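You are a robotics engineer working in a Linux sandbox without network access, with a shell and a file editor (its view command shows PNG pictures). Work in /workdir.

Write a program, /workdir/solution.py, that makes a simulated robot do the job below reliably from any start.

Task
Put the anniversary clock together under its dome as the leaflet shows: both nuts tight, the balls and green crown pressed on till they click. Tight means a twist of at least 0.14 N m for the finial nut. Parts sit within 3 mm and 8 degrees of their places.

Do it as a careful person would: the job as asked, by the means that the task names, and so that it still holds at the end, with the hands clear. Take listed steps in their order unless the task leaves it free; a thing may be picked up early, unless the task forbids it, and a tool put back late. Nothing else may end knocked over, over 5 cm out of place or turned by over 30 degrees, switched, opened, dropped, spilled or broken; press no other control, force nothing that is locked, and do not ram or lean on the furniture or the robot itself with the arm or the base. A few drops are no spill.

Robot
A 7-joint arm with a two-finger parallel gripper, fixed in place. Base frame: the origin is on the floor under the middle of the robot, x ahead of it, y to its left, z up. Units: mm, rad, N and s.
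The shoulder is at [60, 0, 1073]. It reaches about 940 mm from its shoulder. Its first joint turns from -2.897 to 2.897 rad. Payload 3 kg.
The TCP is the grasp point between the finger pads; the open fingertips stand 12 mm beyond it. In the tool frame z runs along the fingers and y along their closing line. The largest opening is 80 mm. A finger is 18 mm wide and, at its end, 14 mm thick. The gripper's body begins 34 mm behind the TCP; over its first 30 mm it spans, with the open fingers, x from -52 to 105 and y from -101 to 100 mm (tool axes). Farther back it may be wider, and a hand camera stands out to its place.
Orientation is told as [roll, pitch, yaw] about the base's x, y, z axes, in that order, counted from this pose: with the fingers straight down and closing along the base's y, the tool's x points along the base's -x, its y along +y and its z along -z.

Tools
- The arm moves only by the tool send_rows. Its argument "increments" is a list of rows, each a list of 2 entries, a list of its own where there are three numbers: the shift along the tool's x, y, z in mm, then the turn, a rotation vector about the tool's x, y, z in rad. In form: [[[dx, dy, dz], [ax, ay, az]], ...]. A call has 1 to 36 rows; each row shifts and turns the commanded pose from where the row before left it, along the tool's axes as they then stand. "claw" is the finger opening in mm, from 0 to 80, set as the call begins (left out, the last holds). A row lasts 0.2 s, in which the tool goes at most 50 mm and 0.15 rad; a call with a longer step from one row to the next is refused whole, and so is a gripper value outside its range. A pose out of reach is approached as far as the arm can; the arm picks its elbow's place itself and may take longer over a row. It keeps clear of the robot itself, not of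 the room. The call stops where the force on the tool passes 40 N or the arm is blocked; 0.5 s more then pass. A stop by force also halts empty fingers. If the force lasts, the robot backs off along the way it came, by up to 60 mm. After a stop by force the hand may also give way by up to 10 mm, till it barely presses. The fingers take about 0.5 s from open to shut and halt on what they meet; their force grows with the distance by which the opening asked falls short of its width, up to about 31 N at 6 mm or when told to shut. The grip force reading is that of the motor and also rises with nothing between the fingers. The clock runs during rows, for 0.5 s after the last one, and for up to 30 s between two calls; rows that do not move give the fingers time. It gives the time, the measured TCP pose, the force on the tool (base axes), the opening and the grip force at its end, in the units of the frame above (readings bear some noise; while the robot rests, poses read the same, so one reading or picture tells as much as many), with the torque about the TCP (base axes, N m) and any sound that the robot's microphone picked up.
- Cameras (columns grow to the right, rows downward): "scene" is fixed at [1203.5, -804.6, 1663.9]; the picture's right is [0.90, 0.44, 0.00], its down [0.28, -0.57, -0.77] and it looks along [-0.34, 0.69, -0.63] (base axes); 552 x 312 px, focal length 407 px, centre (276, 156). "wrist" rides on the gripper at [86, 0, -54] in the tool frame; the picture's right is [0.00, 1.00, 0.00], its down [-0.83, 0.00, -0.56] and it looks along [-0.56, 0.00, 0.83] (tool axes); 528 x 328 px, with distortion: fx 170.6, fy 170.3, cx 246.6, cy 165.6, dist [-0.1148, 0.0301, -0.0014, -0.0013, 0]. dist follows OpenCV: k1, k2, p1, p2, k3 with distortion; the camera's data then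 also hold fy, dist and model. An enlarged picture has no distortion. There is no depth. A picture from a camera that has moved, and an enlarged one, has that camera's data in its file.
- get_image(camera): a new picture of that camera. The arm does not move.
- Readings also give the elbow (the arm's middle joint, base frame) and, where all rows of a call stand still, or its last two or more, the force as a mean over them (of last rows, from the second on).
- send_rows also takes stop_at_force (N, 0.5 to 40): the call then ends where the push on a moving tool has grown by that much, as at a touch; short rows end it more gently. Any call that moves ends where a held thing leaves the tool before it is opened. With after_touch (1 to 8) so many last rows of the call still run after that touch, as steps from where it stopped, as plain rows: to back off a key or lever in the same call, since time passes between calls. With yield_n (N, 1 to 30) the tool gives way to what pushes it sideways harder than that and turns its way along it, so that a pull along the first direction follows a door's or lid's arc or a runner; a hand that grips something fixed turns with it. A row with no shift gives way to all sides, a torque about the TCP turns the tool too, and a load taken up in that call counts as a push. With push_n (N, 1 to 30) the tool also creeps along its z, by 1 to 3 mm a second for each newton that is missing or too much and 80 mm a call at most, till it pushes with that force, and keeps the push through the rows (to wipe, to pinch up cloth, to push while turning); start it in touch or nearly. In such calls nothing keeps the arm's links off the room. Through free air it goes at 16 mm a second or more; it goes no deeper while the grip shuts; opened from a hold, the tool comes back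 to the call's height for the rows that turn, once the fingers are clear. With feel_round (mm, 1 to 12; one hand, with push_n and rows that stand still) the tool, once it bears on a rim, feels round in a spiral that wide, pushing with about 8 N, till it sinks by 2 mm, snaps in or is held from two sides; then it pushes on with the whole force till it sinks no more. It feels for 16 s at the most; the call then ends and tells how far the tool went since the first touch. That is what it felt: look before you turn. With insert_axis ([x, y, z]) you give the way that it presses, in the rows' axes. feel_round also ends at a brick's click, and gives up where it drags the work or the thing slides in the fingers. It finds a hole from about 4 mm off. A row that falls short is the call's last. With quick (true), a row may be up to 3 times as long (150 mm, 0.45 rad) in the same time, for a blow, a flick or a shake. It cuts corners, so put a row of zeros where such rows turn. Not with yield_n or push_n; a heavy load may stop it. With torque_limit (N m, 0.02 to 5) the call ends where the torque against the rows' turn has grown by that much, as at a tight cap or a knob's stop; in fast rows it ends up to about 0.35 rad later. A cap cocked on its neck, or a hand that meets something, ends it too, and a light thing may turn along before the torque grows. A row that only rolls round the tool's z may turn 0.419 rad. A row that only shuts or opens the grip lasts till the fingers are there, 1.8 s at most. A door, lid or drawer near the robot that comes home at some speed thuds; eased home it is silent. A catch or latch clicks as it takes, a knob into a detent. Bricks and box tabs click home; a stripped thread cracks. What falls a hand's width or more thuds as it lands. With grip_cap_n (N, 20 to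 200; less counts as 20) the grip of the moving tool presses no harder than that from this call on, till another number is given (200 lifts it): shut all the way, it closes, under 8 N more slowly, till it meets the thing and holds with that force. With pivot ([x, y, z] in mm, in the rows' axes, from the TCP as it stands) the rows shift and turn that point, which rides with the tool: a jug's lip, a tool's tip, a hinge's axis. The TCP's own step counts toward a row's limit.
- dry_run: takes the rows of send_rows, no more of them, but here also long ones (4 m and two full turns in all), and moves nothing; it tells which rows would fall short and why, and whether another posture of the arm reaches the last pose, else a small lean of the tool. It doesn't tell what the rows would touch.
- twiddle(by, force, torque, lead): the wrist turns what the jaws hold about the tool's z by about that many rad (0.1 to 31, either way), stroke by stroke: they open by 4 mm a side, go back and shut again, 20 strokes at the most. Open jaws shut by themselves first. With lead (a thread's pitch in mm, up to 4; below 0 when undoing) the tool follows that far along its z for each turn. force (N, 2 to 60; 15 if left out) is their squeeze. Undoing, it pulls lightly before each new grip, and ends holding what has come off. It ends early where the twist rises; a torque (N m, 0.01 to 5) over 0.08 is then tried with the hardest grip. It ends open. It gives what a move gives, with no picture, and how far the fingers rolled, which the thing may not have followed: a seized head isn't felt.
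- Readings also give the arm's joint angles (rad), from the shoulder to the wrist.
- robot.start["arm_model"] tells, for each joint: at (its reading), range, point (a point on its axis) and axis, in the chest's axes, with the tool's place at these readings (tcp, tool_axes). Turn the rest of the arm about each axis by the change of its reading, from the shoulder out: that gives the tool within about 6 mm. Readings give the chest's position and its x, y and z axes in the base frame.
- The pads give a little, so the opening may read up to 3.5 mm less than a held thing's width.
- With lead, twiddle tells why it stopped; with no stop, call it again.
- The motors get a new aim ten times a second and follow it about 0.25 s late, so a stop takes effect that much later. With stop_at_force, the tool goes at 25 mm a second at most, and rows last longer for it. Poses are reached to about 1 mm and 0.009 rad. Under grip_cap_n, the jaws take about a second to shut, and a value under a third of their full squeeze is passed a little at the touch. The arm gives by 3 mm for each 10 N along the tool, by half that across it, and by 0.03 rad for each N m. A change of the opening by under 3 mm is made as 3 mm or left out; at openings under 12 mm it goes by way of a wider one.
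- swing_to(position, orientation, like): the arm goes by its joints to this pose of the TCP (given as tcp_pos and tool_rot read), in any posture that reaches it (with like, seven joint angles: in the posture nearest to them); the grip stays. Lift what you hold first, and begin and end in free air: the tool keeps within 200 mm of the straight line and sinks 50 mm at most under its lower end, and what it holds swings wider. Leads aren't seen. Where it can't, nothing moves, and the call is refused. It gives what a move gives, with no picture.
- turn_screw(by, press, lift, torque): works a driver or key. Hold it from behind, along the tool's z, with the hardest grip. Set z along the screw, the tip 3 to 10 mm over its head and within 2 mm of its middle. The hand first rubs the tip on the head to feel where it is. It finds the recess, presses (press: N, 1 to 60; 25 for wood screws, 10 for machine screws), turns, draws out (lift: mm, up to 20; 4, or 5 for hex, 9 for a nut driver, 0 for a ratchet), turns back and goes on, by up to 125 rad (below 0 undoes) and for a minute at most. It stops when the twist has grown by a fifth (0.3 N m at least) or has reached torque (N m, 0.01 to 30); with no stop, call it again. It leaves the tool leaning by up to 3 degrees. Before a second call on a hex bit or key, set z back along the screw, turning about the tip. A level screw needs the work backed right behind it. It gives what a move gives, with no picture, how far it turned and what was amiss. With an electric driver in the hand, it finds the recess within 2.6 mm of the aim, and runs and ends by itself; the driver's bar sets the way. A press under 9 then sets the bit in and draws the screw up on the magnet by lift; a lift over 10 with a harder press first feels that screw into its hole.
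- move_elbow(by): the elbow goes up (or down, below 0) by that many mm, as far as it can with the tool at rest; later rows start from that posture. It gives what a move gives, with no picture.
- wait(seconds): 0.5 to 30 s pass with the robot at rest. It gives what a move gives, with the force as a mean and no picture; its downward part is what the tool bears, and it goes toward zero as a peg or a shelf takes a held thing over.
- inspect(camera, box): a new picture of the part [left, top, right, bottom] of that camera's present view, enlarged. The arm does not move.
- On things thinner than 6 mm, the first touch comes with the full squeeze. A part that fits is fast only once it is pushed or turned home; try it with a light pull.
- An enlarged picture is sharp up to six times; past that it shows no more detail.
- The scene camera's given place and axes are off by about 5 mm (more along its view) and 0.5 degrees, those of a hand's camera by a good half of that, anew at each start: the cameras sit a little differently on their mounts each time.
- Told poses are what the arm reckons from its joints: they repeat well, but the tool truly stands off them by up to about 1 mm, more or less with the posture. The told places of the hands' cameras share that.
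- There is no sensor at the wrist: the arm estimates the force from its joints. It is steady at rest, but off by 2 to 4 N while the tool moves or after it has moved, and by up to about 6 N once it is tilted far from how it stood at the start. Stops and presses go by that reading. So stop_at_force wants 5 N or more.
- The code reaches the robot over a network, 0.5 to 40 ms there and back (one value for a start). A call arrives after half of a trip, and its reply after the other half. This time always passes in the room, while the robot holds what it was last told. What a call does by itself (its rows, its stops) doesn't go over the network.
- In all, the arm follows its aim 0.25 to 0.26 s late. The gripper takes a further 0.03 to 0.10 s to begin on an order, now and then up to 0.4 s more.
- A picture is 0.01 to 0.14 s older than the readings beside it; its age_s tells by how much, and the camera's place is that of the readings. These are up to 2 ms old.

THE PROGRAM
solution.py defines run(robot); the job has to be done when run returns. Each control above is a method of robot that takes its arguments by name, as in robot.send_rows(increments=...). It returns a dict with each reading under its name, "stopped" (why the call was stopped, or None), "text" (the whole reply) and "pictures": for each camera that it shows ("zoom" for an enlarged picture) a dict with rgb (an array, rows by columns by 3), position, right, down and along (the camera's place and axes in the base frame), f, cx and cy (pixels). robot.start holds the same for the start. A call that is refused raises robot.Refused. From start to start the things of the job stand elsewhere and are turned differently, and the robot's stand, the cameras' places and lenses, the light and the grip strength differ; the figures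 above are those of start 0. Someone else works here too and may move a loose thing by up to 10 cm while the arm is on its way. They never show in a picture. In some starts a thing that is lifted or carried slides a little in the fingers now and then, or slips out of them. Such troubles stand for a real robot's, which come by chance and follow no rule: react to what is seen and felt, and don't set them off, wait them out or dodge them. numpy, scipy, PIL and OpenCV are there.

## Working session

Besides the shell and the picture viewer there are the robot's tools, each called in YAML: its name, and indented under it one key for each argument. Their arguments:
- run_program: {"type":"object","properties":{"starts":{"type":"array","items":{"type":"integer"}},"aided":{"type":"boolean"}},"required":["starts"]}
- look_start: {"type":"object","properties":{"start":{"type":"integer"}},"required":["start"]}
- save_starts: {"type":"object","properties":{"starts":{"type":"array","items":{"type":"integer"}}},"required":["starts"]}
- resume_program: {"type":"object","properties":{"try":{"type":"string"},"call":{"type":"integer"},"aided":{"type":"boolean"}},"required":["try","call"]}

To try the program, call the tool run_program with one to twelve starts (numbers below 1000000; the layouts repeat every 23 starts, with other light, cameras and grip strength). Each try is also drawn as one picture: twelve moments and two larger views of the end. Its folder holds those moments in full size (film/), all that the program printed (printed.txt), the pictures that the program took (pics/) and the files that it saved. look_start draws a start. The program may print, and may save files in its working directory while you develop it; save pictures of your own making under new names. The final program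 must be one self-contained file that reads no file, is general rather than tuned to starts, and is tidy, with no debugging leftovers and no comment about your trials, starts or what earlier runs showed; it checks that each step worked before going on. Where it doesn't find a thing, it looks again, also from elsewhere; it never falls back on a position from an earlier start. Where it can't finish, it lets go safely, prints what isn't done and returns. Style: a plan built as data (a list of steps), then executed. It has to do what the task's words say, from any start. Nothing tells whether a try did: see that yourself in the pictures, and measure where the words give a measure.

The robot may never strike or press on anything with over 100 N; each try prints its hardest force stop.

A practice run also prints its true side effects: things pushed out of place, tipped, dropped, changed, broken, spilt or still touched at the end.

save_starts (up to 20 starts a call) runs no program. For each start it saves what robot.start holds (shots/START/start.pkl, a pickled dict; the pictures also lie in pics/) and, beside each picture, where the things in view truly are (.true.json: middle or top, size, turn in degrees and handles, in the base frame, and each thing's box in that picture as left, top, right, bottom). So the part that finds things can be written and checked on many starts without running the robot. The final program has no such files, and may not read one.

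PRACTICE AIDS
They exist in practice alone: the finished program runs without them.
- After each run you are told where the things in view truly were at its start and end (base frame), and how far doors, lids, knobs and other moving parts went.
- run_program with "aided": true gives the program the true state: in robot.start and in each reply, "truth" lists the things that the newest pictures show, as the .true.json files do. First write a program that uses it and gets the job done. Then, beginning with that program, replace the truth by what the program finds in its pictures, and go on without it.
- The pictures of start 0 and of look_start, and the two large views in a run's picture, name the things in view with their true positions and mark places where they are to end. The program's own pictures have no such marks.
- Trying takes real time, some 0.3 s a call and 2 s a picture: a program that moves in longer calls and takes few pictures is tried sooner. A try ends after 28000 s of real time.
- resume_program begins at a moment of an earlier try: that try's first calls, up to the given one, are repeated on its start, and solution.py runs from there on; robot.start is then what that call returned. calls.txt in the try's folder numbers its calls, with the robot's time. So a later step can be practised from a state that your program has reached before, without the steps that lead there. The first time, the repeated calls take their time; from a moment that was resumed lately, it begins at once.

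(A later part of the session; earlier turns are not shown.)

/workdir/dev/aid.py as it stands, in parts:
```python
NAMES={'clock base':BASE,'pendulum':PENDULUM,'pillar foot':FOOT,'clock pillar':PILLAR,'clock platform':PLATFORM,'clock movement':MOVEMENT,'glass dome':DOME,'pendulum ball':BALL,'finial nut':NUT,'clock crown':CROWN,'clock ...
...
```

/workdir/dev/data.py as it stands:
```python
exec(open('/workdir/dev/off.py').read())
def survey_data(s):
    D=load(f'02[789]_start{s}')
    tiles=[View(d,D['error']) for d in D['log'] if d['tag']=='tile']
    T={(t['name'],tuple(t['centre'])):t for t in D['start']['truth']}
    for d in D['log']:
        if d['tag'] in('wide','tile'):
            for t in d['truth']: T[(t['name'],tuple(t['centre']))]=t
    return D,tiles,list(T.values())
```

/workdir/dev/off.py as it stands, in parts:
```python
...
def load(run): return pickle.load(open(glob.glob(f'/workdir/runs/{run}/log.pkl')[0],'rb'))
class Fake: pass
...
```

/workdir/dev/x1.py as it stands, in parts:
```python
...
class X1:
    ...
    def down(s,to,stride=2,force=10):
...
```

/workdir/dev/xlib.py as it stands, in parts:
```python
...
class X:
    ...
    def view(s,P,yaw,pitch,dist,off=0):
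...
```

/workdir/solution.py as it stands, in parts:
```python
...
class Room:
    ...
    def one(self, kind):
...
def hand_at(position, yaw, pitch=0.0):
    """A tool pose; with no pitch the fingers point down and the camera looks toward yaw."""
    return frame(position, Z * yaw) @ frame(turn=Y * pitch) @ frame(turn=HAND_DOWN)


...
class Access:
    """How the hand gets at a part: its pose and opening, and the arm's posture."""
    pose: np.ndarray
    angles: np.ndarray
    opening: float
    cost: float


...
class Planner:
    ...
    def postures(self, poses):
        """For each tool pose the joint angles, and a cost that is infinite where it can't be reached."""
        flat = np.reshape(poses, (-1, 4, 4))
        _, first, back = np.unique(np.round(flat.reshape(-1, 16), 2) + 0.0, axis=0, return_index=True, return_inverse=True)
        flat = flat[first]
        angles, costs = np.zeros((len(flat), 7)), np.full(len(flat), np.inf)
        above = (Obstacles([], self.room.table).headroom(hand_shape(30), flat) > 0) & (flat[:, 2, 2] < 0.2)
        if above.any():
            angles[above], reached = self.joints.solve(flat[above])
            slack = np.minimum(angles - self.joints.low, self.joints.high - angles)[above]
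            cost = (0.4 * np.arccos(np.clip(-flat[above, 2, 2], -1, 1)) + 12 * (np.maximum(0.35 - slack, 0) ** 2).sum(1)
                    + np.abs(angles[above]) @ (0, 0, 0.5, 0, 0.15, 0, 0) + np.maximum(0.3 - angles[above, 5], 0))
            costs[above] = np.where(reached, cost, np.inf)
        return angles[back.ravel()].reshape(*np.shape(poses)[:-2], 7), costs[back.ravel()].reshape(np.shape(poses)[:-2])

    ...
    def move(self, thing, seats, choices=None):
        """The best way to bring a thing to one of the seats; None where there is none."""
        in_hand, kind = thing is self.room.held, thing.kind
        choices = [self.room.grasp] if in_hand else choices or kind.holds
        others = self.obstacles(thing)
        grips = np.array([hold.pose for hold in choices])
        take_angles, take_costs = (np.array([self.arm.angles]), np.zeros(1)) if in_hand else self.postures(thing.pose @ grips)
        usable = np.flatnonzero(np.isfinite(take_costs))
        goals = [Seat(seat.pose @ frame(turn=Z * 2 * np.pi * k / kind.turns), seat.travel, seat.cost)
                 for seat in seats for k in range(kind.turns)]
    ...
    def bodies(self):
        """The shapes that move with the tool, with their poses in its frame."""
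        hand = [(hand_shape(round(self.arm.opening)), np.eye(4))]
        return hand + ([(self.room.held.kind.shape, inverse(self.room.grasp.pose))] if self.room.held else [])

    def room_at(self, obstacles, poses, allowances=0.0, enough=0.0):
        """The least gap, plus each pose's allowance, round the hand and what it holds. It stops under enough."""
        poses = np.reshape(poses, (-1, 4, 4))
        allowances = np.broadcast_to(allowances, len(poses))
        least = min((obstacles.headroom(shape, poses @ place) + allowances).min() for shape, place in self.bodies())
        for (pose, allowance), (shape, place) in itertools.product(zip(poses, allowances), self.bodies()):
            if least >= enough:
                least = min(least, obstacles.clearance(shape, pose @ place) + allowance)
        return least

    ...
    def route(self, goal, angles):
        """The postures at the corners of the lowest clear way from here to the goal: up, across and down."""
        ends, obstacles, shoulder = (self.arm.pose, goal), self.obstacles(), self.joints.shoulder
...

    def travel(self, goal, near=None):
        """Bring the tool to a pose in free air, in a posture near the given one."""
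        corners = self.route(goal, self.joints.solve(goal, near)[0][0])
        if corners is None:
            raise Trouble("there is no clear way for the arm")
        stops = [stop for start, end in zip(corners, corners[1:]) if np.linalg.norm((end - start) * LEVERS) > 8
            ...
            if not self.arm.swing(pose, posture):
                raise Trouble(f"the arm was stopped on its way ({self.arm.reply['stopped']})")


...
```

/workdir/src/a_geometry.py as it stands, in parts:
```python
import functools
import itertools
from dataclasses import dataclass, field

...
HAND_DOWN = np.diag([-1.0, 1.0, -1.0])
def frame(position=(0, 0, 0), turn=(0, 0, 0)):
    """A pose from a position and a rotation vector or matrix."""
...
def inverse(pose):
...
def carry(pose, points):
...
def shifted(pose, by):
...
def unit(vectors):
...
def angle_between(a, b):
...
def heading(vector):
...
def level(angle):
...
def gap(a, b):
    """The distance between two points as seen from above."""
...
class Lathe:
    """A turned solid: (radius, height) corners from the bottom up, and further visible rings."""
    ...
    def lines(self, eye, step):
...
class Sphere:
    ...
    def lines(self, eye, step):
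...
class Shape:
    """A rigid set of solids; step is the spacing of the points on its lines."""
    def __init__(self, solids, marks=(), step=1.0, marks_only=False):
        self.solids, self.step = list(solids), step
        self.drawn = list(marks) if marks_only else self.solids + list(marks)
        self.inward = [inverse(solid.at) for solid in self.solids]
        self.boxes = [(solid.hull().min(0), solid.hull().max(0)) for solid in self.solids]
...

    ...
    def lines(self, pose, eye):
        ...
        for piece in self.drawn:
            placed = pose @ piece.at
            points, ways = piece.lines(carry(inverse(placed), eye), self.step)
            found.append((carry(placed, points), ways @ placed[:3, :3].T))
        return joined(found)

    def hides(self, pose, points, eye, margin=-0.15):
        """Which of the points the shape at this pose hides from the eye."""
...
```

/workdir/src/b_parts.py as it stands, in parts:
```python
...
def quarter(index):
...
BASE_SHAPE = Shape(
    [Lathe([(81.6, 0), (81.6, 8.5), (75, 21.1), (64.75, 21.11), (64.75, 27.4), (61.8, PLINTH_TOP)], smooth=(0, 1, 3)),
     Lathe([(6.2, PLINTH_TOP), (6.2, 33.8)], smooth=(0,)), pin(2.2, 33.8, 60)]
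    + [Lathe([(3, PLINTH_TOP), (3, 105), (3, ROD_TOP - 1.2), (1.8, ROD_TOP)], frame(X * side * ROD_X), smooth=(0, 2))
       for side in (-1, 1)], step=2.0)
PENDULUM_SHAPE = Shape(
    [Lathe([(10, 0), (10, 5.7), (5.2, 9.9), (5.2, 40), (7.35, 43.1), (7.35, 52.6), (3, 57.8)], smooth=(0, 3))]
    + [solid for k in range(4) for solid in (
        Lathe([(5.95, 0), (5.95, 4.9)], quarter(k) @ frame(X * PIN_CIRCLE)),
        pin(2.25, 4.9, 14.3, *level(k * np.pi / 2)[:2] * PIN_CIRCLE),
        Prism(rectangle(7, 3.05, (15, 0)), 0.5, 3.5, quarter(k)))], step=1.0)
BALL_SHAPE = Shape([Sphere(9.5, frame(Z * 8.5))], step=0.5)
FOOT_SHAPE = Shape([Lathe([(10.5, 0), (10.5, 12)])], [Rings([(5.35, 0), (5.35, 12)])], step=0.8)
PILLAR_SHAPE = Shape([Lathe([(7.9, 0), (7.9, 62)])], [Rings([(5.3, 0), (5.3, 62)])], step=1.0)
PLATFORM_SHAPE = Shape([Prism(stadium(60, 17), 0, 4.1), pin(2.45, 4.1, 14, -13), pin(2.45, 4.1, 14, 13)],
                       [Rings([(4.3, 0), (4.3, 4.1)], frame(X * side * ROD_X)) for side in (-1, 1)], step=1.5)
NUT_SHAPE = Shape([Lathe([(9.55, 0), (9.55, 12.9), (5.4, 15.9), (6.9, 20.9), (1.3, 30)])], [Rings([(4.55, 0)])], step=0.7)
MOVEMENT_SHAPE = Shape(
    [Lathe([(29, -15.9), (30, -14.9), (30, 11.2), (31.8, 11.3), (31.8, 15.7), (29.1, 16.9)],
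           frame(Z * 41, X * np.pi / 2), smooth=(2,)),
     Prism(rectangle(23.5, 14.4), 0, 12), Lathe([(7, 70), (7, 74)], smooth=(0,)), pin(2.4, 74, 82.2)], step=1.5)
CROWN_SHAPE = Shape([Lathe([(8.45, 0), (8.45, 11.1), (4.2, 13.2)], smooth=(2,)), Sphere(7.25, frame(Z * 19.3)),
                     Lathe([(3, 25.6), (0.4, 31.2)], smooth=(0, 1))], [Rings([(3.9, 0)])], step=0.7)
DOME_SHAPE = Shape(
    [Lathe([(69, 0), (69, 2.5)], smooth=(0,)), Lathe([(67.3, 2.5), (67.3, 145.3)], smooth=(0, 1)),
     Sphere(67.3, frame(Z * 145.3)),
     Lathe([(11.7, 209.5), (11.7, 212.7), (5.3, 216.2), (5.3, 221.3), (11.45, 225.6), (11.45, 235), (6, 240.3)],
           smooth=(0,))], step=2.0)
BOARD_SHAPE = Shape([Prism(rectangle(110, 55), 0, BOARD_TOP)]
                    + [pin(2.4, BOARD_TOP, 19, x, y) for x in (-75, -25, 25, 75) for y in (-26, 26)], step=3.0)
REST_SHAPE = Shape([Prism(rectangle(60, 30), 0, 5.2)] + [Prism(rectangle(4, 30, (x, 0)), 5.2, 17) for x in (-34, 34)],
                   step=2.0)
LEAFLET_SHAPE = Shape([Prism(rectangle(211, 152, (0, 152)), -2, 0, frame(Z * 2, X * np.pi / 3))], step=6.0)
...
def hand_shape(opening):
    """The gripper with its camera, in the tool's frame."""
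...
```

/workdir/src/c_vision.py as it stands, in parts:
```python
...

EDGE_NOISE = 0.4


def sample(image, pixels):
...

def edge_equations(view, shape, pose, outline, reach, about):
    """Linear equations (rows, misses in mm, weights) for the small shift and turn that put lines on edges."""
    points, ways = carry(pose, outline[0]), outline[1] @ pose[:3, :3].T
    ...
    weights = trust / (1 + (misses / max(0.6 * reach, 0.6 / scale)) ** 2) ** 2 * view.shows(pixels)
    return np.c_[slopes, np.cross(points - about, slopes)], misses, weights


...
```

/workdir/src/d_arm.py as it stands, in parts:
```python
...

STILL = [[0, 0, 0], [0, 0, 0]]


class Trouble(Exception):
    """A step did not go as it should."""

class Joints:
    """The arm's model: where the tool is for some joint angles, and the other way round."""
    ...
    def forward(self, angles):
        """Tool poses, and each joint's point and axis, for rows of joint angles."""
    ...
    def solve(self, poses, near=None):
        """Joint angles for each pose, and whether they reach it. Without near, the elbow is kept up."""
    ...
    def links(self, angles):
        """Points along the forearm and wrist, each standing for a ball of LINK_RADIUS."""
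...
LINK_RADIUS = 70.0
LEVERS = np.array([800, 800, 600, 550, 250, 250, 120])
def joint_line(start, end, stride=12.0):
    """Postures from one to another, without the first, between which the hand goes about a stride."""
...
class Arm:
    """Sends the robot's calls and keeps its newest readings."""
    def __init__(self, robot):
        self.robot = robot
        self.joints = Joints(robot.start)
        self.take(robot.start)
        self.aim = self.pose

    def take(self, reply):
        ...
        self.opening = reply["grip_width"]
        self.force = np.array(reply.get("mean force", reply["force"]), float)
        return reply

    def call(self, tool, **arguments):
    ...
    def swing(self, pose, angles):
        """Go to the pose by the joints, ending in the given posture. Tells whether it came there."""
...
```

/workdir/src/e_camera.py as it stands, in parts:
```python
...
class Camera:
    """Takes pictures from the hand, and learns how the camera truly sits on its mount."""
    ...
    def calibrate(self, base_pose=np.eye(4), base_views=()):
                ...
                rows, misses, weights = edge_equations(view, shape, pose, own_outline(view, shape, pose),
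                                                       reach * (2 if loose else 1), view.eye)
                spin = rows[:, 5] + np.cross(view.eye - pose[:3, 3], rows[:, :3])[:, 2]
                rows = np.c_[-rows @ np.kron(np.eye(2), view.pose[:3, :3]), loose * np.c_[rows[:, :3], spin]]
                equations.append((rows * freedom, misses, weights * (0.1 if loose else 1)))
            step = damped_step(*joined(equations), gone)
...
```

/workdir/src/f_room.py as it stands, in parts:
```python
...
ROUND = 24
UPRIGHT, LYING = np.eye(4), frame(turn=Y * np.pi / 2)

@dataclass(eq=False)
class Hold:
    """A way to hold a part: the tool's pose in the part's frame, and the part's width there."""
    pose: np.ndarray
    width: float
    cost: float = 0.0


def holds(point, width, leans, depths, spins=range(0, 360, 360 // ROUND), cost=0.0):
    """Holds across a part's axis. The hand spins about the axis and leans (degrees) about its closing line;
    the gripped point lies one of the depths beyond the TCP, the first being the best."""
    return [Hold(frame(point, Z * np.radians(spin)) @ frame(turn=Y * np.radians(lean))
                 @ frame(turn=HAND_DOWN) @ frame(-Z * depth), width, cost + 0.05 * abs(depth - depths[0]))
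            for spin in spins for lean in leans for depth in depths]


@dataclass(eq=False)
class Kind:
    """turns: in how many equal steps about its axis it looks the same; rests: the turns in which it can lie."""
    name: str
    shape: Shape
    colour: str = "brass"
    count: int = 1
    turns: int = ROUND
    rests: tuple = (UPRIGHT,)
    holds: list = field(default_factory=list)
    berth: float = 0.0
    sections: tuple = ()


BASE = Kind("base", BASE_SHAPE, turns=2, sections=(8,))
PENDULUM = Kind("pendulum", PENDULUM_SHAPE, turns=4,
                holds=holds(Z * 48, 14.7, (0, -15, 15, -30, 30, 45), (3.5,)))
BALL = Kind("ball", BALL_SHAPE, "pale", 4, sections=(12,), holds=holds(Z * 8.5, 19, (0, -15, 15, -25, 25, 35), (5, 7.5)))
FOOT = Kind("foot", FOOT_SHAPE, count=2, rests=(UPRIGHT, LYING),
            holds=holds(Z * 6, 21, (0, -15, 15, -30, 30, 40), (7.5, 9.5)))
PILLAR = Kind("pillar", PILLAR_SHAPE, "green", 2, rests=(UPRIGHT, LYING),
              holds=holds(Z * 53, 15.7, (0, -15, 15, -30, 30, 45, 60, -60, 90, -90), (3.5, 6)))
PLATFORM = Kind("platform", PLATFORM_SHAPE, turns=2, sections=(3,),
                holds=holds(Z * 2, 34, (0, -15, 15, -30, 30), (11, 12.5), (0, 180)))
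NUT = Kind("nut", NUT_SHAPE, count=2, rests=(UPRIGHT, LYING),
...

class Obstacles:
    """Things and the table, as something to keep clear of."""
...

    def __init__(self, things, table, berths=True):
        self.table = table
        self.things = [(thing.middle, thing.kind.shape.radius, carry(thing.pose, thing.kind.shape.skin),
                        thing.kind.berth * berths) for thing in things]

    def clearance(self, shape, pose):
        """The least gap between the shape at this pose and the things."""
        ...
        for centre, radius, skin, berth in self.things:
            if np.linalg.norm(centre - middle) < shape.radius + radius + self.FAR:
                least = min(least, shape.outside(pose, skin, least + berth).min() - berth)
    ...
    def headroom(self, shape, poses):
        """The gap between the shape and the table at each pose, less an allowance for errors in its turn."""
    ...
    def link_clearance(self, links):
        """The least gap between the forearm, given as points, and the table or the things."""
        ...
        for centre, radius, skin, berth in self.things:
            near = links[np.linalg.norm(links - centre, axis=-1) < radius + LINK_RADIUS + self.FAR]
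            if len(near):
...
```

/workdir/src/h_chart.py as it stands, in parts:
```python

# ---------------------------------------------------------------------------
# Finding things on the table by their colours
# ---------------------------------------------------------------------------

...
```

```bash
cd /workdir
python3 - <<'E'
p='src/a_geometry.py';s=open(p).read()
s=s.replace('import functools\nimport itertools\nfrom dataclasses import dataclass, field','import copy\nimport functools\nimport itertools\nfrom dataclasses import dataclass, field, replace')
s=s.replace('''        self.solids, self.step = list(solids), step
        self.drawn = list(marks) if marks_only else self.solids + list(marks)
''','''        self.solids, self.marks, self.step = list(solids), list(marks), step
        self.drawn = self.marks if marks_only else self.solids + self.marks
''')
s+='''

def placed(pieces, pose):
    """Copies of solids or marks, moved to a pose."""
    copies = [copy.copy(piece) for piece in pieces]
    for piece in copies:
        piece.at = pose @ piece.at
    return copies
'''
s=s.replace('''            placed = pose @ piece.at
            points, ways = piece.lines(carry(inverse(placed), eye), self.step)
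            found.append((carry(placed, points), ways @ placed[:3, :3].T))''','''            place = pose @ piece.at
            points, ways = piece.lines(carry(inverse(place), eye), self.step)
            found.append((carry(place, points), ways @ place[:3, :3].T))''')
open(p,'w').write(s)

p='src/c_vision.py';s=open(p).read()
s=s.replace('EDGE_NOISE = 0.4\n','EDGE_NOISE = 0.4\nPICTURE_WORTH = 25\n')
s=s.replace('''    return np.c_[slopes, np.cross(points - about, slopes)], misses, weights
''','''    return np.c_[slopes, np.cross(points - about, slopes)], misses, weights * min(1.0, worth / max(len(points), 1))
''').replace('''def edge_equations(view, shape, pose, outline, reach, about):
    """Linear equations (rows, misses in mm, weights) for the small shift and turn that put lines on edges."""''','''def edge_equations(view, shape, pose, outline, reach, about, worth=PICTURE_WORTH):
    """Linear equations (rows, misses in mm, weights) for the small shift and turn that put lines on edges.
    Errors along a picture's edges go together, so it counts for no more than worth points."""''')
open(p,'w').write(s)
p='src/e_camera.py';s=open(p).read()
s=s.replace("reach * (2 if loose else 1), view.eye)","reach * (2 if loose else 1), view.eye, 100)").replace("misses, weights * (0.1 if loose else 1)))","misses, weights))")
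open(p,'w').write(s)

p='src/d_arm.py';s=open(p).read()
s=s.replace('''STILL = [[0, 0, 0], [0, 0, 0]]


class Trouble''','''class Trouble''').replace('''# ---------------------------------------------------------------------------

class Trouble''','''# ---------------------------------------------------------------------------

class Trouble''')
s=s.replace('''        self.joints = Joints(robot.start)
''','''        self.joints = Joints(robot.start)
        self.clicks = 0
''').replace('''        self.force = np.array(reply.get("mean force", reply["force"]), float)
''','''        self.force = np.array(reply.get("mean force", reply["force"]), float)
        self.clicks += "snap" in str(reply.get("heard"))
''')
open(p,'w').write(s)

p='src/f_room.py';s=open(p).read()
a=s.index('@dataclass(eq=False)\nclass Kind');b=s.index('class Obstacles')
s=s[:a]+'''@dataclass(eq=False)
class Kind:
    """turns: in how many equal steps about its axis it fits alike. rests: the turns in which it can lie.
    sections: the heights at which its colour is looked for. berth: the room to leave round it."""
    name: str
    shape: Shape
    colour: str = "brass"
    count: int = 1
    turns: int = ROUND
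    rests: tuple = (UPRIGHT,)
    either_way_up: bool = False
    sections: tuple = ()
    berth: float = 0.0
    holds: list = field(default_factory=list)


BASE = Kind("base", BASE_SHAPE, turns=2, sections=(8,))
PENDULUM = Kind("pendulum", PENDULUM_SHAPE, turns=4, holds=holds(Z * 48, 14.7, (0, -15, 15, -30, 30, 45), (3.5,)))
BALL = Kind("ball", BALL_SHAPE, "pale", 4, sections=(12,),
            holds=holds(Z * 8.5, 19, (0, -15, 15, -25, 25, 35), (5, 7.5)))
FOOT = Kind("foot", FOOT_SHAPE, count=2, rests=(UPRIGHT, LYING), either_way_up=True,
            holds=holds(Z * 6, 21, (0, -15, 15, -30, 30), (7.5, 9.5))
            + holds(Z * 6, 21, (-90, 90, -60, 60), (3.5, 7), cost=0.5))
PILLAR = Kind("pillar", PILLAR_SHAPE, "green", 2, rests=(UPRIGHT, LYING), either_way_up=True,
              holds=holds(Z * 53, 15.7, (0, -90, 90), (3.5, 6))
              + holds(Z * 53, 15.7, (-15, 15, -30, 30, 45, 60, -60), (3.5, 7.5), cost=0.2))
PLATFORM = Kind("platform", PLATFORM_SHAPE, turns=2, sections=(3,),
                holds=holds(Z * 2, 34, (0, -15, 15, -30, 30), (11, 12.5), (0, 180))
                + holds(Z * 11, 31, (0, -15, 15, -30, 30), (7, 9.5), (90, 270), cost=0.6))
NUT = Kind("nut", NUT_SHAPE, count=2, rests=(UPRIGHT, LYING),
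           holds=holds(Z * 6.4, 19, (0, -90, 90), (3.5, 7))
           + holds(Z * 6.4, 19, (-75, 75, -60, 60, 45, -45), (5, 7.5), cost=1.0))
MOVEMENT = Kind("movement", MOVEMENT_SHAPE, "any", turns=1, sections=(6, 30, 55),
                holds=holds(Z * 54, 32.8, (0, -15, 15, -30, 30), (3.5,), (0, 180)))
CROWN = Kind("crown", CROWN_SHAPE, "green", rests=(UPRIGHT, frame(turn=Y * np.radians(97))),
             holds=holds(Z * 9, 17, (0, -90, 90), (3.5, 5.5, 7))
             + holds(Z * 9, 17, (-75, 75, -60, 60, 45, -45), (5.5, 8), cost=1.0))
DOME = Kind("dome", DOME_SHAPE, "any", sections=(2,), berth=6,
            holds=holds(Z * 230, 23, (0, -15, 15, -30, 30, 45, -45, 60, -60), (3.5,)))
BOARD = Kind("board", BOARD_SHAPE, "wood", turns=2)
REST = Kind("rest", REST_SHAPE, "any", turns=2, sections=(4,))
LEAFLET = Kind("leaflet", LEAFLET_SHAPE, "pale", turns=1, sections=(4,), berth=10)
COLUMN = Kind("robot's own column", Shape([Lathe([(100, -333), (100, 70)])], step=10.0), berth=10)
PARTS = (BASE, PENDULUM, BALL, FOOT, PILLAR, PLATFORM, NUT, MOVEMENT, CROWN, DOME)


@dataclass(eq=False)
class Thing:
    """doubt: by how far its pose may be off. place: where it belongs in the base's frame, once it is built in.
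    members: the things that it stands for, where it is a group of them."""
    kind: Kind
    pose: np.ndarray
    doubt: float = 0.0
    place: np.ndarray = None
    members: tuple = ()

    @property
    def middle(self):
        return carry(self.pose, self.kind.shape.middle)

    @property
    def corners(self):
        return carry(self.pose, np.concatenate(self.kind.shape.hulls))

    @property
    def tilt(self):
        return angle_between(self.pose[:3, 2], Z)


class Room:
    """The things on the table, and the one in the hand with the hold on it."""

    def __init__(self):
        self.table = 740.0
        self.things = []
        self.bare_points = np.zeros((0, 3))
        self.held, self.grasp = None, None

    def all(self, kind):
        return [thing for thing in self.things if thing.kind is kind]

    def loose(self, kind):
        return [thing for thing in self.all(kind) if thing.place is None]

    def built(self):
        return [thing for thing in self.things if thing.place is not None]

    def missing(self, kinds):
        return [kind for kind in kinds if len(self.all(kind)) < kind.count]

    def standing(self, *without):
        return [thing for thing in self.things if thing is not self.held and thing not in without]

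    def group(self, kind):
        """As one thing: the pendulum with its balls, or the base with all that is fixed to it."""
        root = self.all(kind)[0]
        members = [thing for thing in self.built()
                   if (thing.kind in (PENDULUM, BALL)) == (kind is PENDULUM) and thing.kind is not DOME]
        pieces = [(thing.kind.shape, inverse(root.pose) @ thing.pose) for thing in members]
        shape = Shape([solid for shape, pose in pieces for solid in placed(shape.solids, pose)],
                      [mark for shape, pose in pieces for mark in placed(shape.marks, pose)], kind.shape.step)
        return Thing(replace(kind, shape=shape), root.pose, place=root.place, members=tuple(members))

    def put(self, thing, pose):
        """Note a new pose. A group takes its members along, and the base all that is built on it."""
        change = pose @ inverse(thing.pose)
        riders = self.built() if any(member.kind is BASE for member in thing.members) else thing.members
        for rider in riders:
            rider.pose = change @ rider.pose
        thing.pose = pose


'''+s[b:]
s=s.replace('''    def __init__(self, things, table, berths=True):
        self.table = table
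        self.things = [(thing.middle, thing.kind.shape.radius, carry(thing.pose, thing.kind.shape.skin),
                        thing.kind.berth * berths) for thing in things]
''','''    def __init__(self, things, table, berth=lambda thing: thing.kind.berth + thing.doubt):
        self.table = table
        self.things = [(thing.middle, thing.kind.shape.radius, carry(thing.pose, thing.kind.shape.skin), berth(thing))
                       for thing in things]
''').replace("shape.radius + radius + self.FAR:","shape.radius + radius + berth + self.FAR:").replace("radius + LINK_RADIUS + self.FAR]","radius + LINK_RADIUS + berth + self.FAR]")
open(p,'w').write(s)
E
grep -n "cost\b" src/g_planner.py | head -0; sed -n 1,12p src/d_arm.py; cat dev/t2.py
```

```text
# ---------------------------------------------------------------------------
# The arm: its joints, and moving it along paths of tool poses
# ---------------------------------------------------------------------------

class Trouble(Exception):
    """A step did not go as it should."""


class Joints:
    """The arm's model: where the tool is for some joint angles, and the other way round."""
from off import *
import time
s=int(sys.argv[1])
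d=pickle.load(open(f'../shots/{s}/start.pkl','rb'));r=Fake();r.start=d
arm=Arm(r);cam=Camera(r,arm);room=Room();pl=Planner(arm,cam,room)
room.things=true_things([t for c in('scene','wrist') for t in json.load(open(f'../shots/{s}/pics/000_{c}.true.json'))['things']])
t0=time.time();print({k.name:len(k.shape.skin) for k in NAMES.values()},time.time()-t0)
B=room.one(BASE).pose
def do(kind,seats):
    th=room.all(kind,False)[0];t0=time.time()
    vp=pl.viewpoints(th,170,2);t1=time.time()
    m=pl.move(th,seats);t2=time.time()
    if m is None: print(kind.name,'NONE',t2-t1);th.pose=seats[0].pose;th.built=True;return
    rt=pl.route(backed(m.take.pose,HOVER),m.take.angles);t3=time.time()
    tl=lambda p:round(np.degrees(angle_between(p[:3,2],-Z)))
    print(kind.name,'views',len(vp),'tilt',tl(m.take.pose),tl(m.put.pose),'open',m.take.opening,m.put.opening,'cost %.2f %.2f'%(m.take.cost,m.put.cost),'seat',m.seat.cost,m.put.angles,'t %.1f %.1f %.1f'%(t1-t0,t2-t1,t3-t2),rt is not None)
    arm.aim=arm.pose=raised(m.put.pose,80);arm.angles=m.put.angles
    th.pose=m.seat.pose;th.built=True;return m
do(PENDULUM,[Seat(B@frame(Z*33.3),26)])
for k in (1,3): do(BALL,[Seat(B@frame(Z*33.3)@quarter(k)@frame((26,0,4.8)),9)])
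for sd in (-1,1): do(FOOT,[Seat(B@frame((48*sd,0,30.5+h)),90-h,h/40) for h in (0,30,60)])
for sd in (-1,1): do(PILLAR,[Seat(B@frame((48*sd,0,42.5)),79)])
do(PLATFORM,[Seat(B@frame(Z*104.5),17)])
for sd in (-1,1): do(NUT,[Seat(B@frame((48*sd,0,117)),5)])
do(MOVEMENT,[Seat(B@frame(Z*108.5),10)])
do(CROWN,[Seat(B@frame(Z*179.5),9)])
do(DOME,[Seat(B@frame(Z*21),190)])
```

```bash
cd /workdir; cat > src/g_planner.py <<'E'


# ---------------------------------------------------------------------------
# Planning: holds, viewpoints and routes
# ---------------------------------------------------------------------------

HOVER, LIFT, WAY_GAP, CRUISE = 70.0, 50.0, 18.0, 100.0


def backed(pose, by):
    return pose @ frame(-Z * by)


def raised(pose, by):
    return shifted(pose, Z * by)


def hand_at(position, yaw, pitch=0.0):
    """A tool pose; with no pitch the fingers point down and the camera looks toward yaw."""
    return frame(position, Z * yaw) @ frame(turn=Y * pitch) @ frame(turn=HAND_DOWN)


@dataclass(eq=False)
class Seat:
    """Where a part is to be let go, from how high it has to come straight down, and how far it then slides by itself."""
    pose: np.ndarray
    travel: float = 0.0
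    cost: float = 0.0
    slide: float = 0.0


@dataclass(eq=False)
class Access:
    """How the hand gets at a part: its pose and opening, and the arm's posture."""
    pose: np.ndarray
    angles: np.ndarray
    opening: float
    cost: float


@dataclass(eq=False)
class Move:
    hold: Hold
    seat: Seat
    take: Access
    put: Access
    cost: float


class Planner:
    def __init__(self, arm, camera, room):
        self.arm, self.joints, self.camera, self.room = arm, arm.joints, camera, room

    def obstacles(self, *without):
        column = Thing(COLUMN, frame(self.joints.shoulder))
        return Obstacles(self.room.standing(*without) + [column], self.room.table)

    def postures(self, poses):
        """For each tool pose the joint angles, and a cost that is infinite where it can't be reached."""
        flat = np.reshape(poses, (-1, 4, 4))
        _, first, back = np.unique(np.round(flat.reshape(-1, 16), 2) + 0.0, axis=0, return_index=True, return_inverse=True)
        flat = flat[first]
        angles, costs = np.zeros((len(flat), 7)), np.full(len(flat), np.inf)
        above = (Obstacles([], self.room.table).headroom(hand_shape(30), flat) > -0.5) & (flat[:, 2, 2] < 0.2)
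        if above.any():
            angles[above], reached = self.joints.solve(flat[above])
            slack = np.minimum(angles - self.joints.low, self.joints.high - angles)[above]
            cost = (0.4 * np.arccos(np.clip(-flat[above, 2, 2], -1, 1)) + 12 * (np.maximum(0.35 - slack, 0) ** 2).sum(1)
                    + np.abs(angles[above]) @ (0, 0, 0.5, 0, 0.15, 0, 0) + np.maximum(0.3 - angles[above, 5], 0))
            costs[above] = np.where(reached, cost, np.inf)
        return angles[back.ravel()].reshape(*np.shape(poses)[:-2], 7), costs[back.ravel()].reshape(np.shape(poses)[:-2])

    def access(self, pose, angles, width, others, part, rise):
        """Check the ways along the fingers and straight up from a hold on a part; None where they are blocked."""
        along = [backed(pose, by) for by in (0, 15, 35, HOVER)]
        above = [raised(pose, by) for by in np.linspace(0, rise, 2 + int(rise / 30))[1:]]
        part = Obstacles([part], self.room.table, lambda _: -6)
        best = None
        for spare in (7.0, 3.5) if width else (0.0,):
            opening, least = min(round(width + 2 * spare), 80), 10.0
            for obstacles, path in ((others, along + above), (part, along)):
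                for step in path:
                    floor = 0.8 if obstacles is others else 7
                    room = obstacles.clearance(hand_shape(opening), step) if least > 0 else 0
                    least = min(least, room) if room > floor else 0
            cost = 0.25 * max(4 - least, 0) ** 2 + 0.03 * (10 - least) + 0.2 * (spare == 3.5)
            if least > 0 and (best is None or cost < best.cost):
                best = Access(pose, angles, opening, cost)
            if least >= 4:
                break
        if best is not None:
            ends, reached = self.joints.solve([along[-1], above[-1]], angles)
            if (reached.all() and np.abs(ends - angles).max() < 1.0
                    and others.link_clearance(self.joints.links(np.r_[ends, [angles]])) > 0):
                return best
        return None

    def reach(self, thing, choices, rise=10.0):
        """The best of some holds on a thing that stays where it is, with its access; None where there is none."""
        poses = thing.pose @ np.array([hold.pose for hold in choices])
        angles, costs = self.postures(poses)
        costs = costs + [hold.cost for hold in choices] + 0.02 * np.abs(angles - self.arm.angles).sum(1)
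        others, best, least = self.obstacles(thing), None, np.inf
        for index in np.argsort(costs):
            if costs[index] >= least:
                break
            access = self.access(poses[index], angles[index], choices[index].width, others, thing, rise)
            if access and costs[index] + access.cost < least:
                best, least = (choices[index], access), costs[index] + access.cost
        return best

    def move(self, thing, seats):
        """The best way to bring a thing to one of the seats; None where there is none."""
        in_hand, kind = thing is self.room.held, thing.kind
        choices = [self.room.grasp] if in_hand else kind.holds
        others = self.obstacles(thing)
        grips = np.array([hold.pose for hold in choices])
        take_angles, take_costs = (np.array([self.arm.angles]), np.zeros(1)) if in_hand else self.postures(thing.pose @ grips)
        usable = np.flatnonzero(np.isfinite(take_costs))
        goals = [replace(seat, pose=seat.pose @ frame(turn=Z * 2 * np.pi * k / kind.turns))
                 for seat in seats for k in range(kind.turns)]
        if not len(usable) or not goals:
            return None
        puts = np.array([goal.pose for goal in goals])[:, None] @ grips[usable]
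        put_angles, costs = self.postures(puts)
        costs = (costs + (take_costs + [hold.cost for hold in choices])[usable] + [[goal.cost] for goal in goals]
                 + 0.04 * np.abs(put_angles - take_angles[usable]).sum(-1))
        known = {}

        def checked(pose, angles, width, place, rise):
            key = (np.round(pose, 1) + 0.0).tobytes()
            if key not in known:
                known[key] = self.access(pose, angles, width, others, Thing(kind, place), rise)
            return known[key]

        best = None
        for row, column in zip(*np.unravel_index(np.argsort(costs, axis=None), costs.shape)):
            if costs[row, column] >= (best.cost if best else np.inf):
                break
            goal, index = goals[row], usable[column]
            hold = choices[index]
            take = (Access(self.arm.pose, self.arm.angles, hold.width, 0.0) if in_hand
                    else checked(thing.pose @ hold.pose, take_angles[index], hold.width, thing.pose, LIFT))
            put = take and checked(puts[row, column], put_angles[row, column], hold.width, goal.pose, goal.travel + LIFT)
            if put and (best is None or costs[row, column] + take.cost + put.cost < best.cost):
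                best = Move(hold, goal, take, put, costs[row, column] + take.cost + put.cost)
        return best

    def free_spots(self, thing, count=3):
        """Points of the bare table, well apart, with room round them and in easy reach."""
        points = self.room.bare_points
        others = [other.corners[:, :2] for other in self.room.standing(thing)]
        room = np.min([[-cv2.pointPolygonTest(cv2.convexHull(np.float32(corners)), tuple(point[:2]), True)
                        for point in points] for corners in others], axis=0) - thing.kind.shape.radius
        merit = np.minimum(room, 110) - 0.3 * np.abs(np.linalg.norm((points - self.joints.shoulder)[:, :2], axis=1) - 520)
        merit[room < 15] = -np.inf
        chosen = []
        while len(chosen) < count and np.isfinite(merit).any():
            chosen.append(points[np.argmax(merit)])
            merit[np.linalg.norm(points - chosen[-1], axis=1) < 80] = -np.inf
        return [np.array([*point[:2], self.room.table]) for point in chosen]

    def bodies(self):
        """The shapes that move with the tool, with their poses in its frame."""
        hand = [(hand_shape(round(self.arm.opening)), np.eye(4))]
        return hand + ([(self.room.held.kind.shape, inverse(self.room.grasp.pose))] if self.room.held else [])

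    def room_at(self, obstacles, poses, allowances=0.0, enough=-np.inf):
        """The least gap, plus each pose's allowance, round the hand and what it holds. It stops under enough."""
        poses = np.reshape(poses, (-1, 4, 4))
        allowances = np.broadcast_to(allowances, len(poses))
        least = min((obstacles.headroom(shape, poses @ place) + allowances).min() for shape, place in self.bodies())
        for (pose, allowance), (shape, place) in itertools.product(zip(poses, allowances), self.bodies()):
            if least >= enough:
                least = min(least, obstacles.clearance(shape, pose @ place) + allowance)
        return least

    def viewpoints(self, thing, distance, pitches=(0.0, -0.3, 0.3), row=-0.1):
        """Tool poses, with their postures, that show the thing, each from another direction than those before.
        row tells how far down the picture it is to appear, in focal lengths."""
        target, mount = thing.middle, self.camera.mount
        outward = heading(target - self.joints.shoulder)
        poses = np.array([hand_at((0, 0, 0), outward + yaw, pitch)
                          for yaw in np.radians(range(0, 360, 30)) for pitch in pitches for _ in range(3)])
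        ranges = distance + np.resize([0, 50, 120], len(poses))
        sights = poses[:, :3, :3] @ mount[:3, :3] @ unit([0, row, 1])
        poses[:, :3, 3] = target - sights * ranges[:, None] - poses[:, :3, :3] @ mount[:3, 3]
        angles, costs = self.postures(poses)
        costs = (0.3 * costs + (ranges - distance) / 100 + 0.05 * np.abs(angles - self.arm.angles).sum(1)
                 + np.tile(np.repeat(0.15 * np.arange(len(pitches)), 3), 12))
        dots = thing.corners[::max(1, len(thing.corners) // 20)]
        obstacles, checked = self.obstacles(), set()
        while np.isfinite(costs).any():
            index = int(np.argmin(costs))
            if index in checked:
                yield poses[index], angles[index]
                costs = costs + 6 * np.maximum(sights @ sights[index] - 0.45, 0) ** 2
                costs[index] = np.inf
            elif (self.room_at(obstacles, poses[index], 0, WAY_GAP) < WAY_GAP
                  or obstacles.link_clearance(self.joints.links(angles[index])) < 0):
                costs[index] = np.inf
            else:
                eye = (poses[index] @ mount)[:3, 3]
                costs[index] += 3 * np.any([other.kind.shape.hides(other.pose, dots, eye) for other
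                                            in self.room.standing(thing, *thing.members)] or [[0]], axis=0).mean()
                costs[index] += 0.02 * (WAY_GAP - min(self.room_at(self.round_dome(), poses[index]), WAY_GAP))
                checked.add(index)

    def round_dome(self):
        """The loose dome with a wide berth, since it is tall and may have been moved."""
        return Obstacles([dome for dome in self.room.loose(DOME) if dome is not self.room.held], 0.0, lambda _: 70)

    def room_along(self, obstacles, poses, enough):
        """The least gap along a way, which may be as tight near its ends as it is at them."""
        allowances = np.zeros(len(poses))
        for end in (poses[0], poses[-1]):
            away = np.linalg.norm((poses - end)[:, :3] * (80, 80, 80, 1), axis=(1, 2))
            allowances = np.maximum(allowances, WAY_GAP - self.room_at(obstacles, end) - 0.15 * away)
        return self.room_at(obstacles, poses, allowances, enough)

    def route(self, goal, angles):
        """The postures at the corners of the lowest clear way from here to the goal: up, across and down."""
        ends, obstacles, shoulder = (self.arm.pose, goal), self.obstacles(), self.joints.shoulder
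        lowest = min(end[2, 3] for end in ends)
        if gap(goal[:3, 3], self.arm.pose[:3, 3]) > 100:
            lowest = max(lowest, *(end[2, 3] + CRUISE - obstacles.headroom(shape, end @ place)
                                   for end in ends for shape, place in self.bodies()))
        best, widest = None, WAY_GAP / 2
        for rise, inward in itertools.product((0, 40, 90, 150, 220, 300, 380), (0, 0.6)):
            vias = [shifted(end, Z * max(lowest + rise - end[2, 3], 0) - level(heading(end[:3, 3] - shoulder))
                            * inward * (gap(end[:3, 3], shoulder) - 550)) for end in ends]
            postures, reached = self.joints.solve(vias, [self.arm.angles, angles])
            corners = [self.arm.angles, *postures, angles]
            way = np.concatenate([[self.arm.angles]] + [joint_line(*pair) for pair in zip(corners, corners[1:])])
            if not reached.all() or obstacles.link_clearance(self.joints.links(way[::3])) < -10:
                continue
            poses = self.joints.forward(way)[0]
            least = self.room_along(obstacles, poses, min(widest, WAY_GAP - 3))
            if least > WAY_GAP - 3 and self.room_along(self.round_dome(), poses[::3], 0) > 0:
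                return corners
            if min(least, WAY_GAP - 3) > widest:
                best, widest = corners, least
        return best

    def travel(self, goal, near=None):
        """Bring the tool to a pose in free air, in a posture near the given one."""
        corners = self.route(goal, self.joints.solve(goal, near)[0][0])
        if corners is None:
            raise NoWay("there is no clear way for the arm")
        stops = [stop for start, end in zip(corners, corners[1:]) if np.linalg.norm((end - start) * LEVERS) > 8
                 for stop in joint_line(start, end, 650)][:-1] + corners[-1:]
        for pose, posture in zip([*self.joints.forward(stops)[0][:-1], goal], stops):
            if not self.arm.swing(pose, posture):
                raise Trouble(f"the arm was stopped on its way ({self.arm.reply['stopped']})")
E
python3 - <<'E'
p='/workdir/src/d_arm.py';s=open(p).read()
s=s.replace('''    """A step did not go as it should."""
''','''    """A step did not go as it should."""


class NoWay(Trouble):
    """The arm can't get where it was to go."""
''')
open(p,'w').write(s)
E
cp /tmp/found*.pkl dev/; cat > dev/t3.py <<'E'
exec(open('/workdir/dev/data.py').read())
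import time
K={k.name:k for k in NAMES.values()}
tl=lambda p:round(np.degrees(angle_between(p[:3,2],-Z)))
for s in map(int,sys.argv[1:]):
    D=load(f'02[789]_start{s}');r=Fake();r.start=D['start'];arm=Arm(r);cam=Camera(r,arm);room=Room();pl=Planner(arm,cam,room)
    room.things=[Thing(K[n],p,1.0) for n,p in pickle.load(open(f'/workdir/dev/found{s}.pkl','rb'))]
    for t in room.things:
        if t.kind is not PLATFORM or t.middle[2]<750: t.pose[2,3]+=740+(10.7 if t.corners[:,2].min()>746 else 0)-t.corners[:,2].min()
    b=room.all(BASE)[0];b.place=np.eye(4);b.doubt=0;B=b.pose;out=[];t00=time.time()
    def do(kind,seats):
        best=None
        for th in room.loose(kind)[:1]:
            for flip in ([np.eye(4)]+[frame(kind.shape.middle*2,X*np.pi)]*(kind.either_way_up and th.tilt>1)):
                th.pose=th.pose@flip;m=pl.move(th,seats)
                if m and (best is None or m.cost<best.cost): best=m
        m=best
        if m is None: out.append(f'{kind.name[:4]} NONE(r{gap(th.middle,(60,0)):.0f})');th.pose=raised(seats[0].pose,-seats[0].slide)
        else:
            rt=pl.route(backed(m.take.pose,HOVER),m.take.angles)
            arm.pose=raised(m.take.pose,LIFT);arm.angles=arm.joints.solve(arm.pose,m.take.angles)[0][0];room.held,room.grasp=th,m.hold;arm.opening=m.hold.width
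            g=raised(m.put.pose,m.seat.travel+35);ga=arm.joints.solve(g,m.put.angles)[0][0];r2=pl.route(g,ga);room.held=None
            if m.cost>2.5 or rt is None or r2 is None or m.seat.slide: out.append(f'{kind.name[:4]} {tl(m.take.pose)}/{tl(m.put.pose)} c{m.cost:.1f}({m.take.cost:.1f},{m.put.cost:.1f})'+f' s{m.seat.slide}'*bool(m.seat.slide)+' NOROUTE1'*(rt is None)+' NOROUTE2'*(r2 is None))
            arm.pose=backed(m.put.pose,HOVER);arm.angles=arm.joints.solve(arm.pose,m.put.angles)[0][0];th.pose=raised(m.seat.pose,-m.seat.slide)
        th.place=np.eye(4);th.doubt=0;return th
    do(PENDULUM,[Seat(B@frame(Z*34.7),26)])
    for k in (1,3,1,3):
        if len(room.loose(BALL))==2:
            for t in room.all(BALL):
                if t.place is not None: t.pose=B@quarter(1)@inverse(B)@t.pose
        do(BALL,[Seat(B@frame(Z*34.7)@quarter(k)@frame((26,0,4.9)),9.4)])
    for sd in (-1,1): do(FOOT,[Seat(B@frame((48*sd,0,31+h)),90-h,h/40,h) for h in (0,20,40,60)])
    for sd in (-1,1): do(PILLAR,[Seat(B@frame((48*sd,0,43+h)),78-h,h/15,h) for h in (0,25,50)])
    do(PLATFORM,[Seat(B@frame(Z*105),16)])
    for sd in (-1,1): t=do(NUT,[Seat(B@frame((48*sd,0,116)),5)]);t.pose=raised(t.pose,-6.5)
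    do(MOVEMENT,[Seat(B@frame(Z*109.5)@quarter(k),10) for k in (0,2)])
    do(CROWN,[Seat(B@frame(Z*183.5),8.2)])
    do(DOME,[Seat(B@frame(Z*22),195)])
    print(s,s%23,round(time.time()-t00),' | '.join(out),flush=True)
E
export OMP_NUM_THREADS=1 OPENBLAS_NUM_THREADS=1; timeout 550 python3 dev/t3.py $(seq 46 2 68) > /tmp/a & timeout 550 python3 dev/t3.py $(seq 47 2 68) >/tmp/b; wait; sort /tmp/a /tmp/b
```

```text
46 0 17 ball NONE(r598) | ball NONE(r470) | foot 0/0 c1.8(0.0,0.0) s60 | foot 0/0 c2.4(0.8,0.0) s60 | plat NONE(r875) | nut NONE(r734)
47 1 15 foot 0/0 c1.5(0.0,0.0) s60 | foot 0/0 c1.6(0.0,0.0) s60 | nut NONE(r682) | crow NONE(r702)
48 2 14 foot 0/0 c1.6(0.0,0.0) s60 | foot 0/0 c1.5(0.0,0.0) s60 | move NONE(r759)
49 3 12 foot 15/15 c1.9(0.0,0.0) s60 | foot 15/15 c2.0(0.0,0.0) s60 | crow NONE(r796)
50 4 12 foot 0/0 c1.5(0.0,0.0) s60 | foot 0/0 c1.5(0.0,0.0) s60 | nut NONE(r507) | nut 45/45 c2.6(0.0,0.2) | crow NONE(r802)
51 5 16 foot 0/0 c1.5(0.0,0.0) s60 | foot 0/0 c1.6(0.0,0.0) s60 | crow 7/90 c2.7(0.0,1.4)
52 6 16 foot 0/0 c1.5(0.0,0.0) s60 | foot 0/0 c1.6(0.0,0.0) s60 | nut 15/75 c2.5(0.1,0.2)
53 7 10 ball NONE(r781) | foot 0/0 c1.5(0.0,0.0) s60 | foot 15/15 c2.7(0.0,0.0) s60 | nut 45/45 c2.7(0.0,0.2) | move NONE(r799)
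54 8 15 foot 0/0 c1.6(0.0,0.0) s60 | foot 0/0 c1.5(0.0,0.0) s60
55 9 15 foot 0/0 c2.4(0.8,0.0) s60 | foot 0/0 c1.6(0.0,0.0) s60
56 10 14 foot 0/0 c1.5(0.0,0.0) s60 | foot 15/15 c1.9(0.0,0.0) s60
57 11 14 foot 0/0 c1.5(0.0,0.0) s60 | foot 0/0 c1.6(0.0,0.0) s60 | nut 0/90 c3.5(2.3,0.2)
58 12 15 foot 0/0 c1.6(0.0,0.0) s60 | foot 0/0 c1.6(0.0,0.0) s60 | nut 15/75 c2.7(0.0,0.4)
59 13 13 foot 15/15 c1.9(0.0,0.0) s60 | foot 0/0 c1.8(0.0,0.0) s60 | nut NONE(r813)
60 14 15 foot 0/0 c1.5(0.0,0.0) s60 | foot 0/0 c1.6(0.0,0.0) s60 | crow 22/75 c2.5(0.0,0.2)
61 15 15 foot NONE(r848) | foot 15/15 c2.6(0.0,0.0) s60 | crow NONE(r785)
62 16 13 foot 0/0 c1.6(0.0,0.0) s60 | foot 0/0 c2.4(0.8,0.0) s60 | crow NONE(r803)
63 17 16 ball NONE(r659) | foot 0/0 c1.5(0.0,0.0) s60 | foot 0/0 c1.6(0.0,0.0) s60 | move NONE(r736)
64 18 15 foot 0/0 c1.6(0.0,0.0) s60 | foot 0/0 c1.5(0.0,0.0) s60 | pill 0/90 c2.9(0.0,0.0) s25 | nut NONE(r699)
65 19 16 ball NONE(r589) | foot 0/0 c1.6(0.0,0.0) s60 | foot 0/0 c1.7(0.0,0.0) s60 | nut 15/75 c4.4(0.0,0.4)
66 20 19 foot 0/0 c1.5(0.0,0.0) s60 | foot 0/0 c1.6(0.0,0.0) s60
67 21 13 foot 0/0 c1.6(0.0,0.0) s60 | foot 0/0 c1.6(0.0,0.0) s60 | nut NONE(r880)
68 22 16 foot 0/0 c1.5(0.0,0.0) s60 | foot 0/90 c2.8(0.3,0.0) s40
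```

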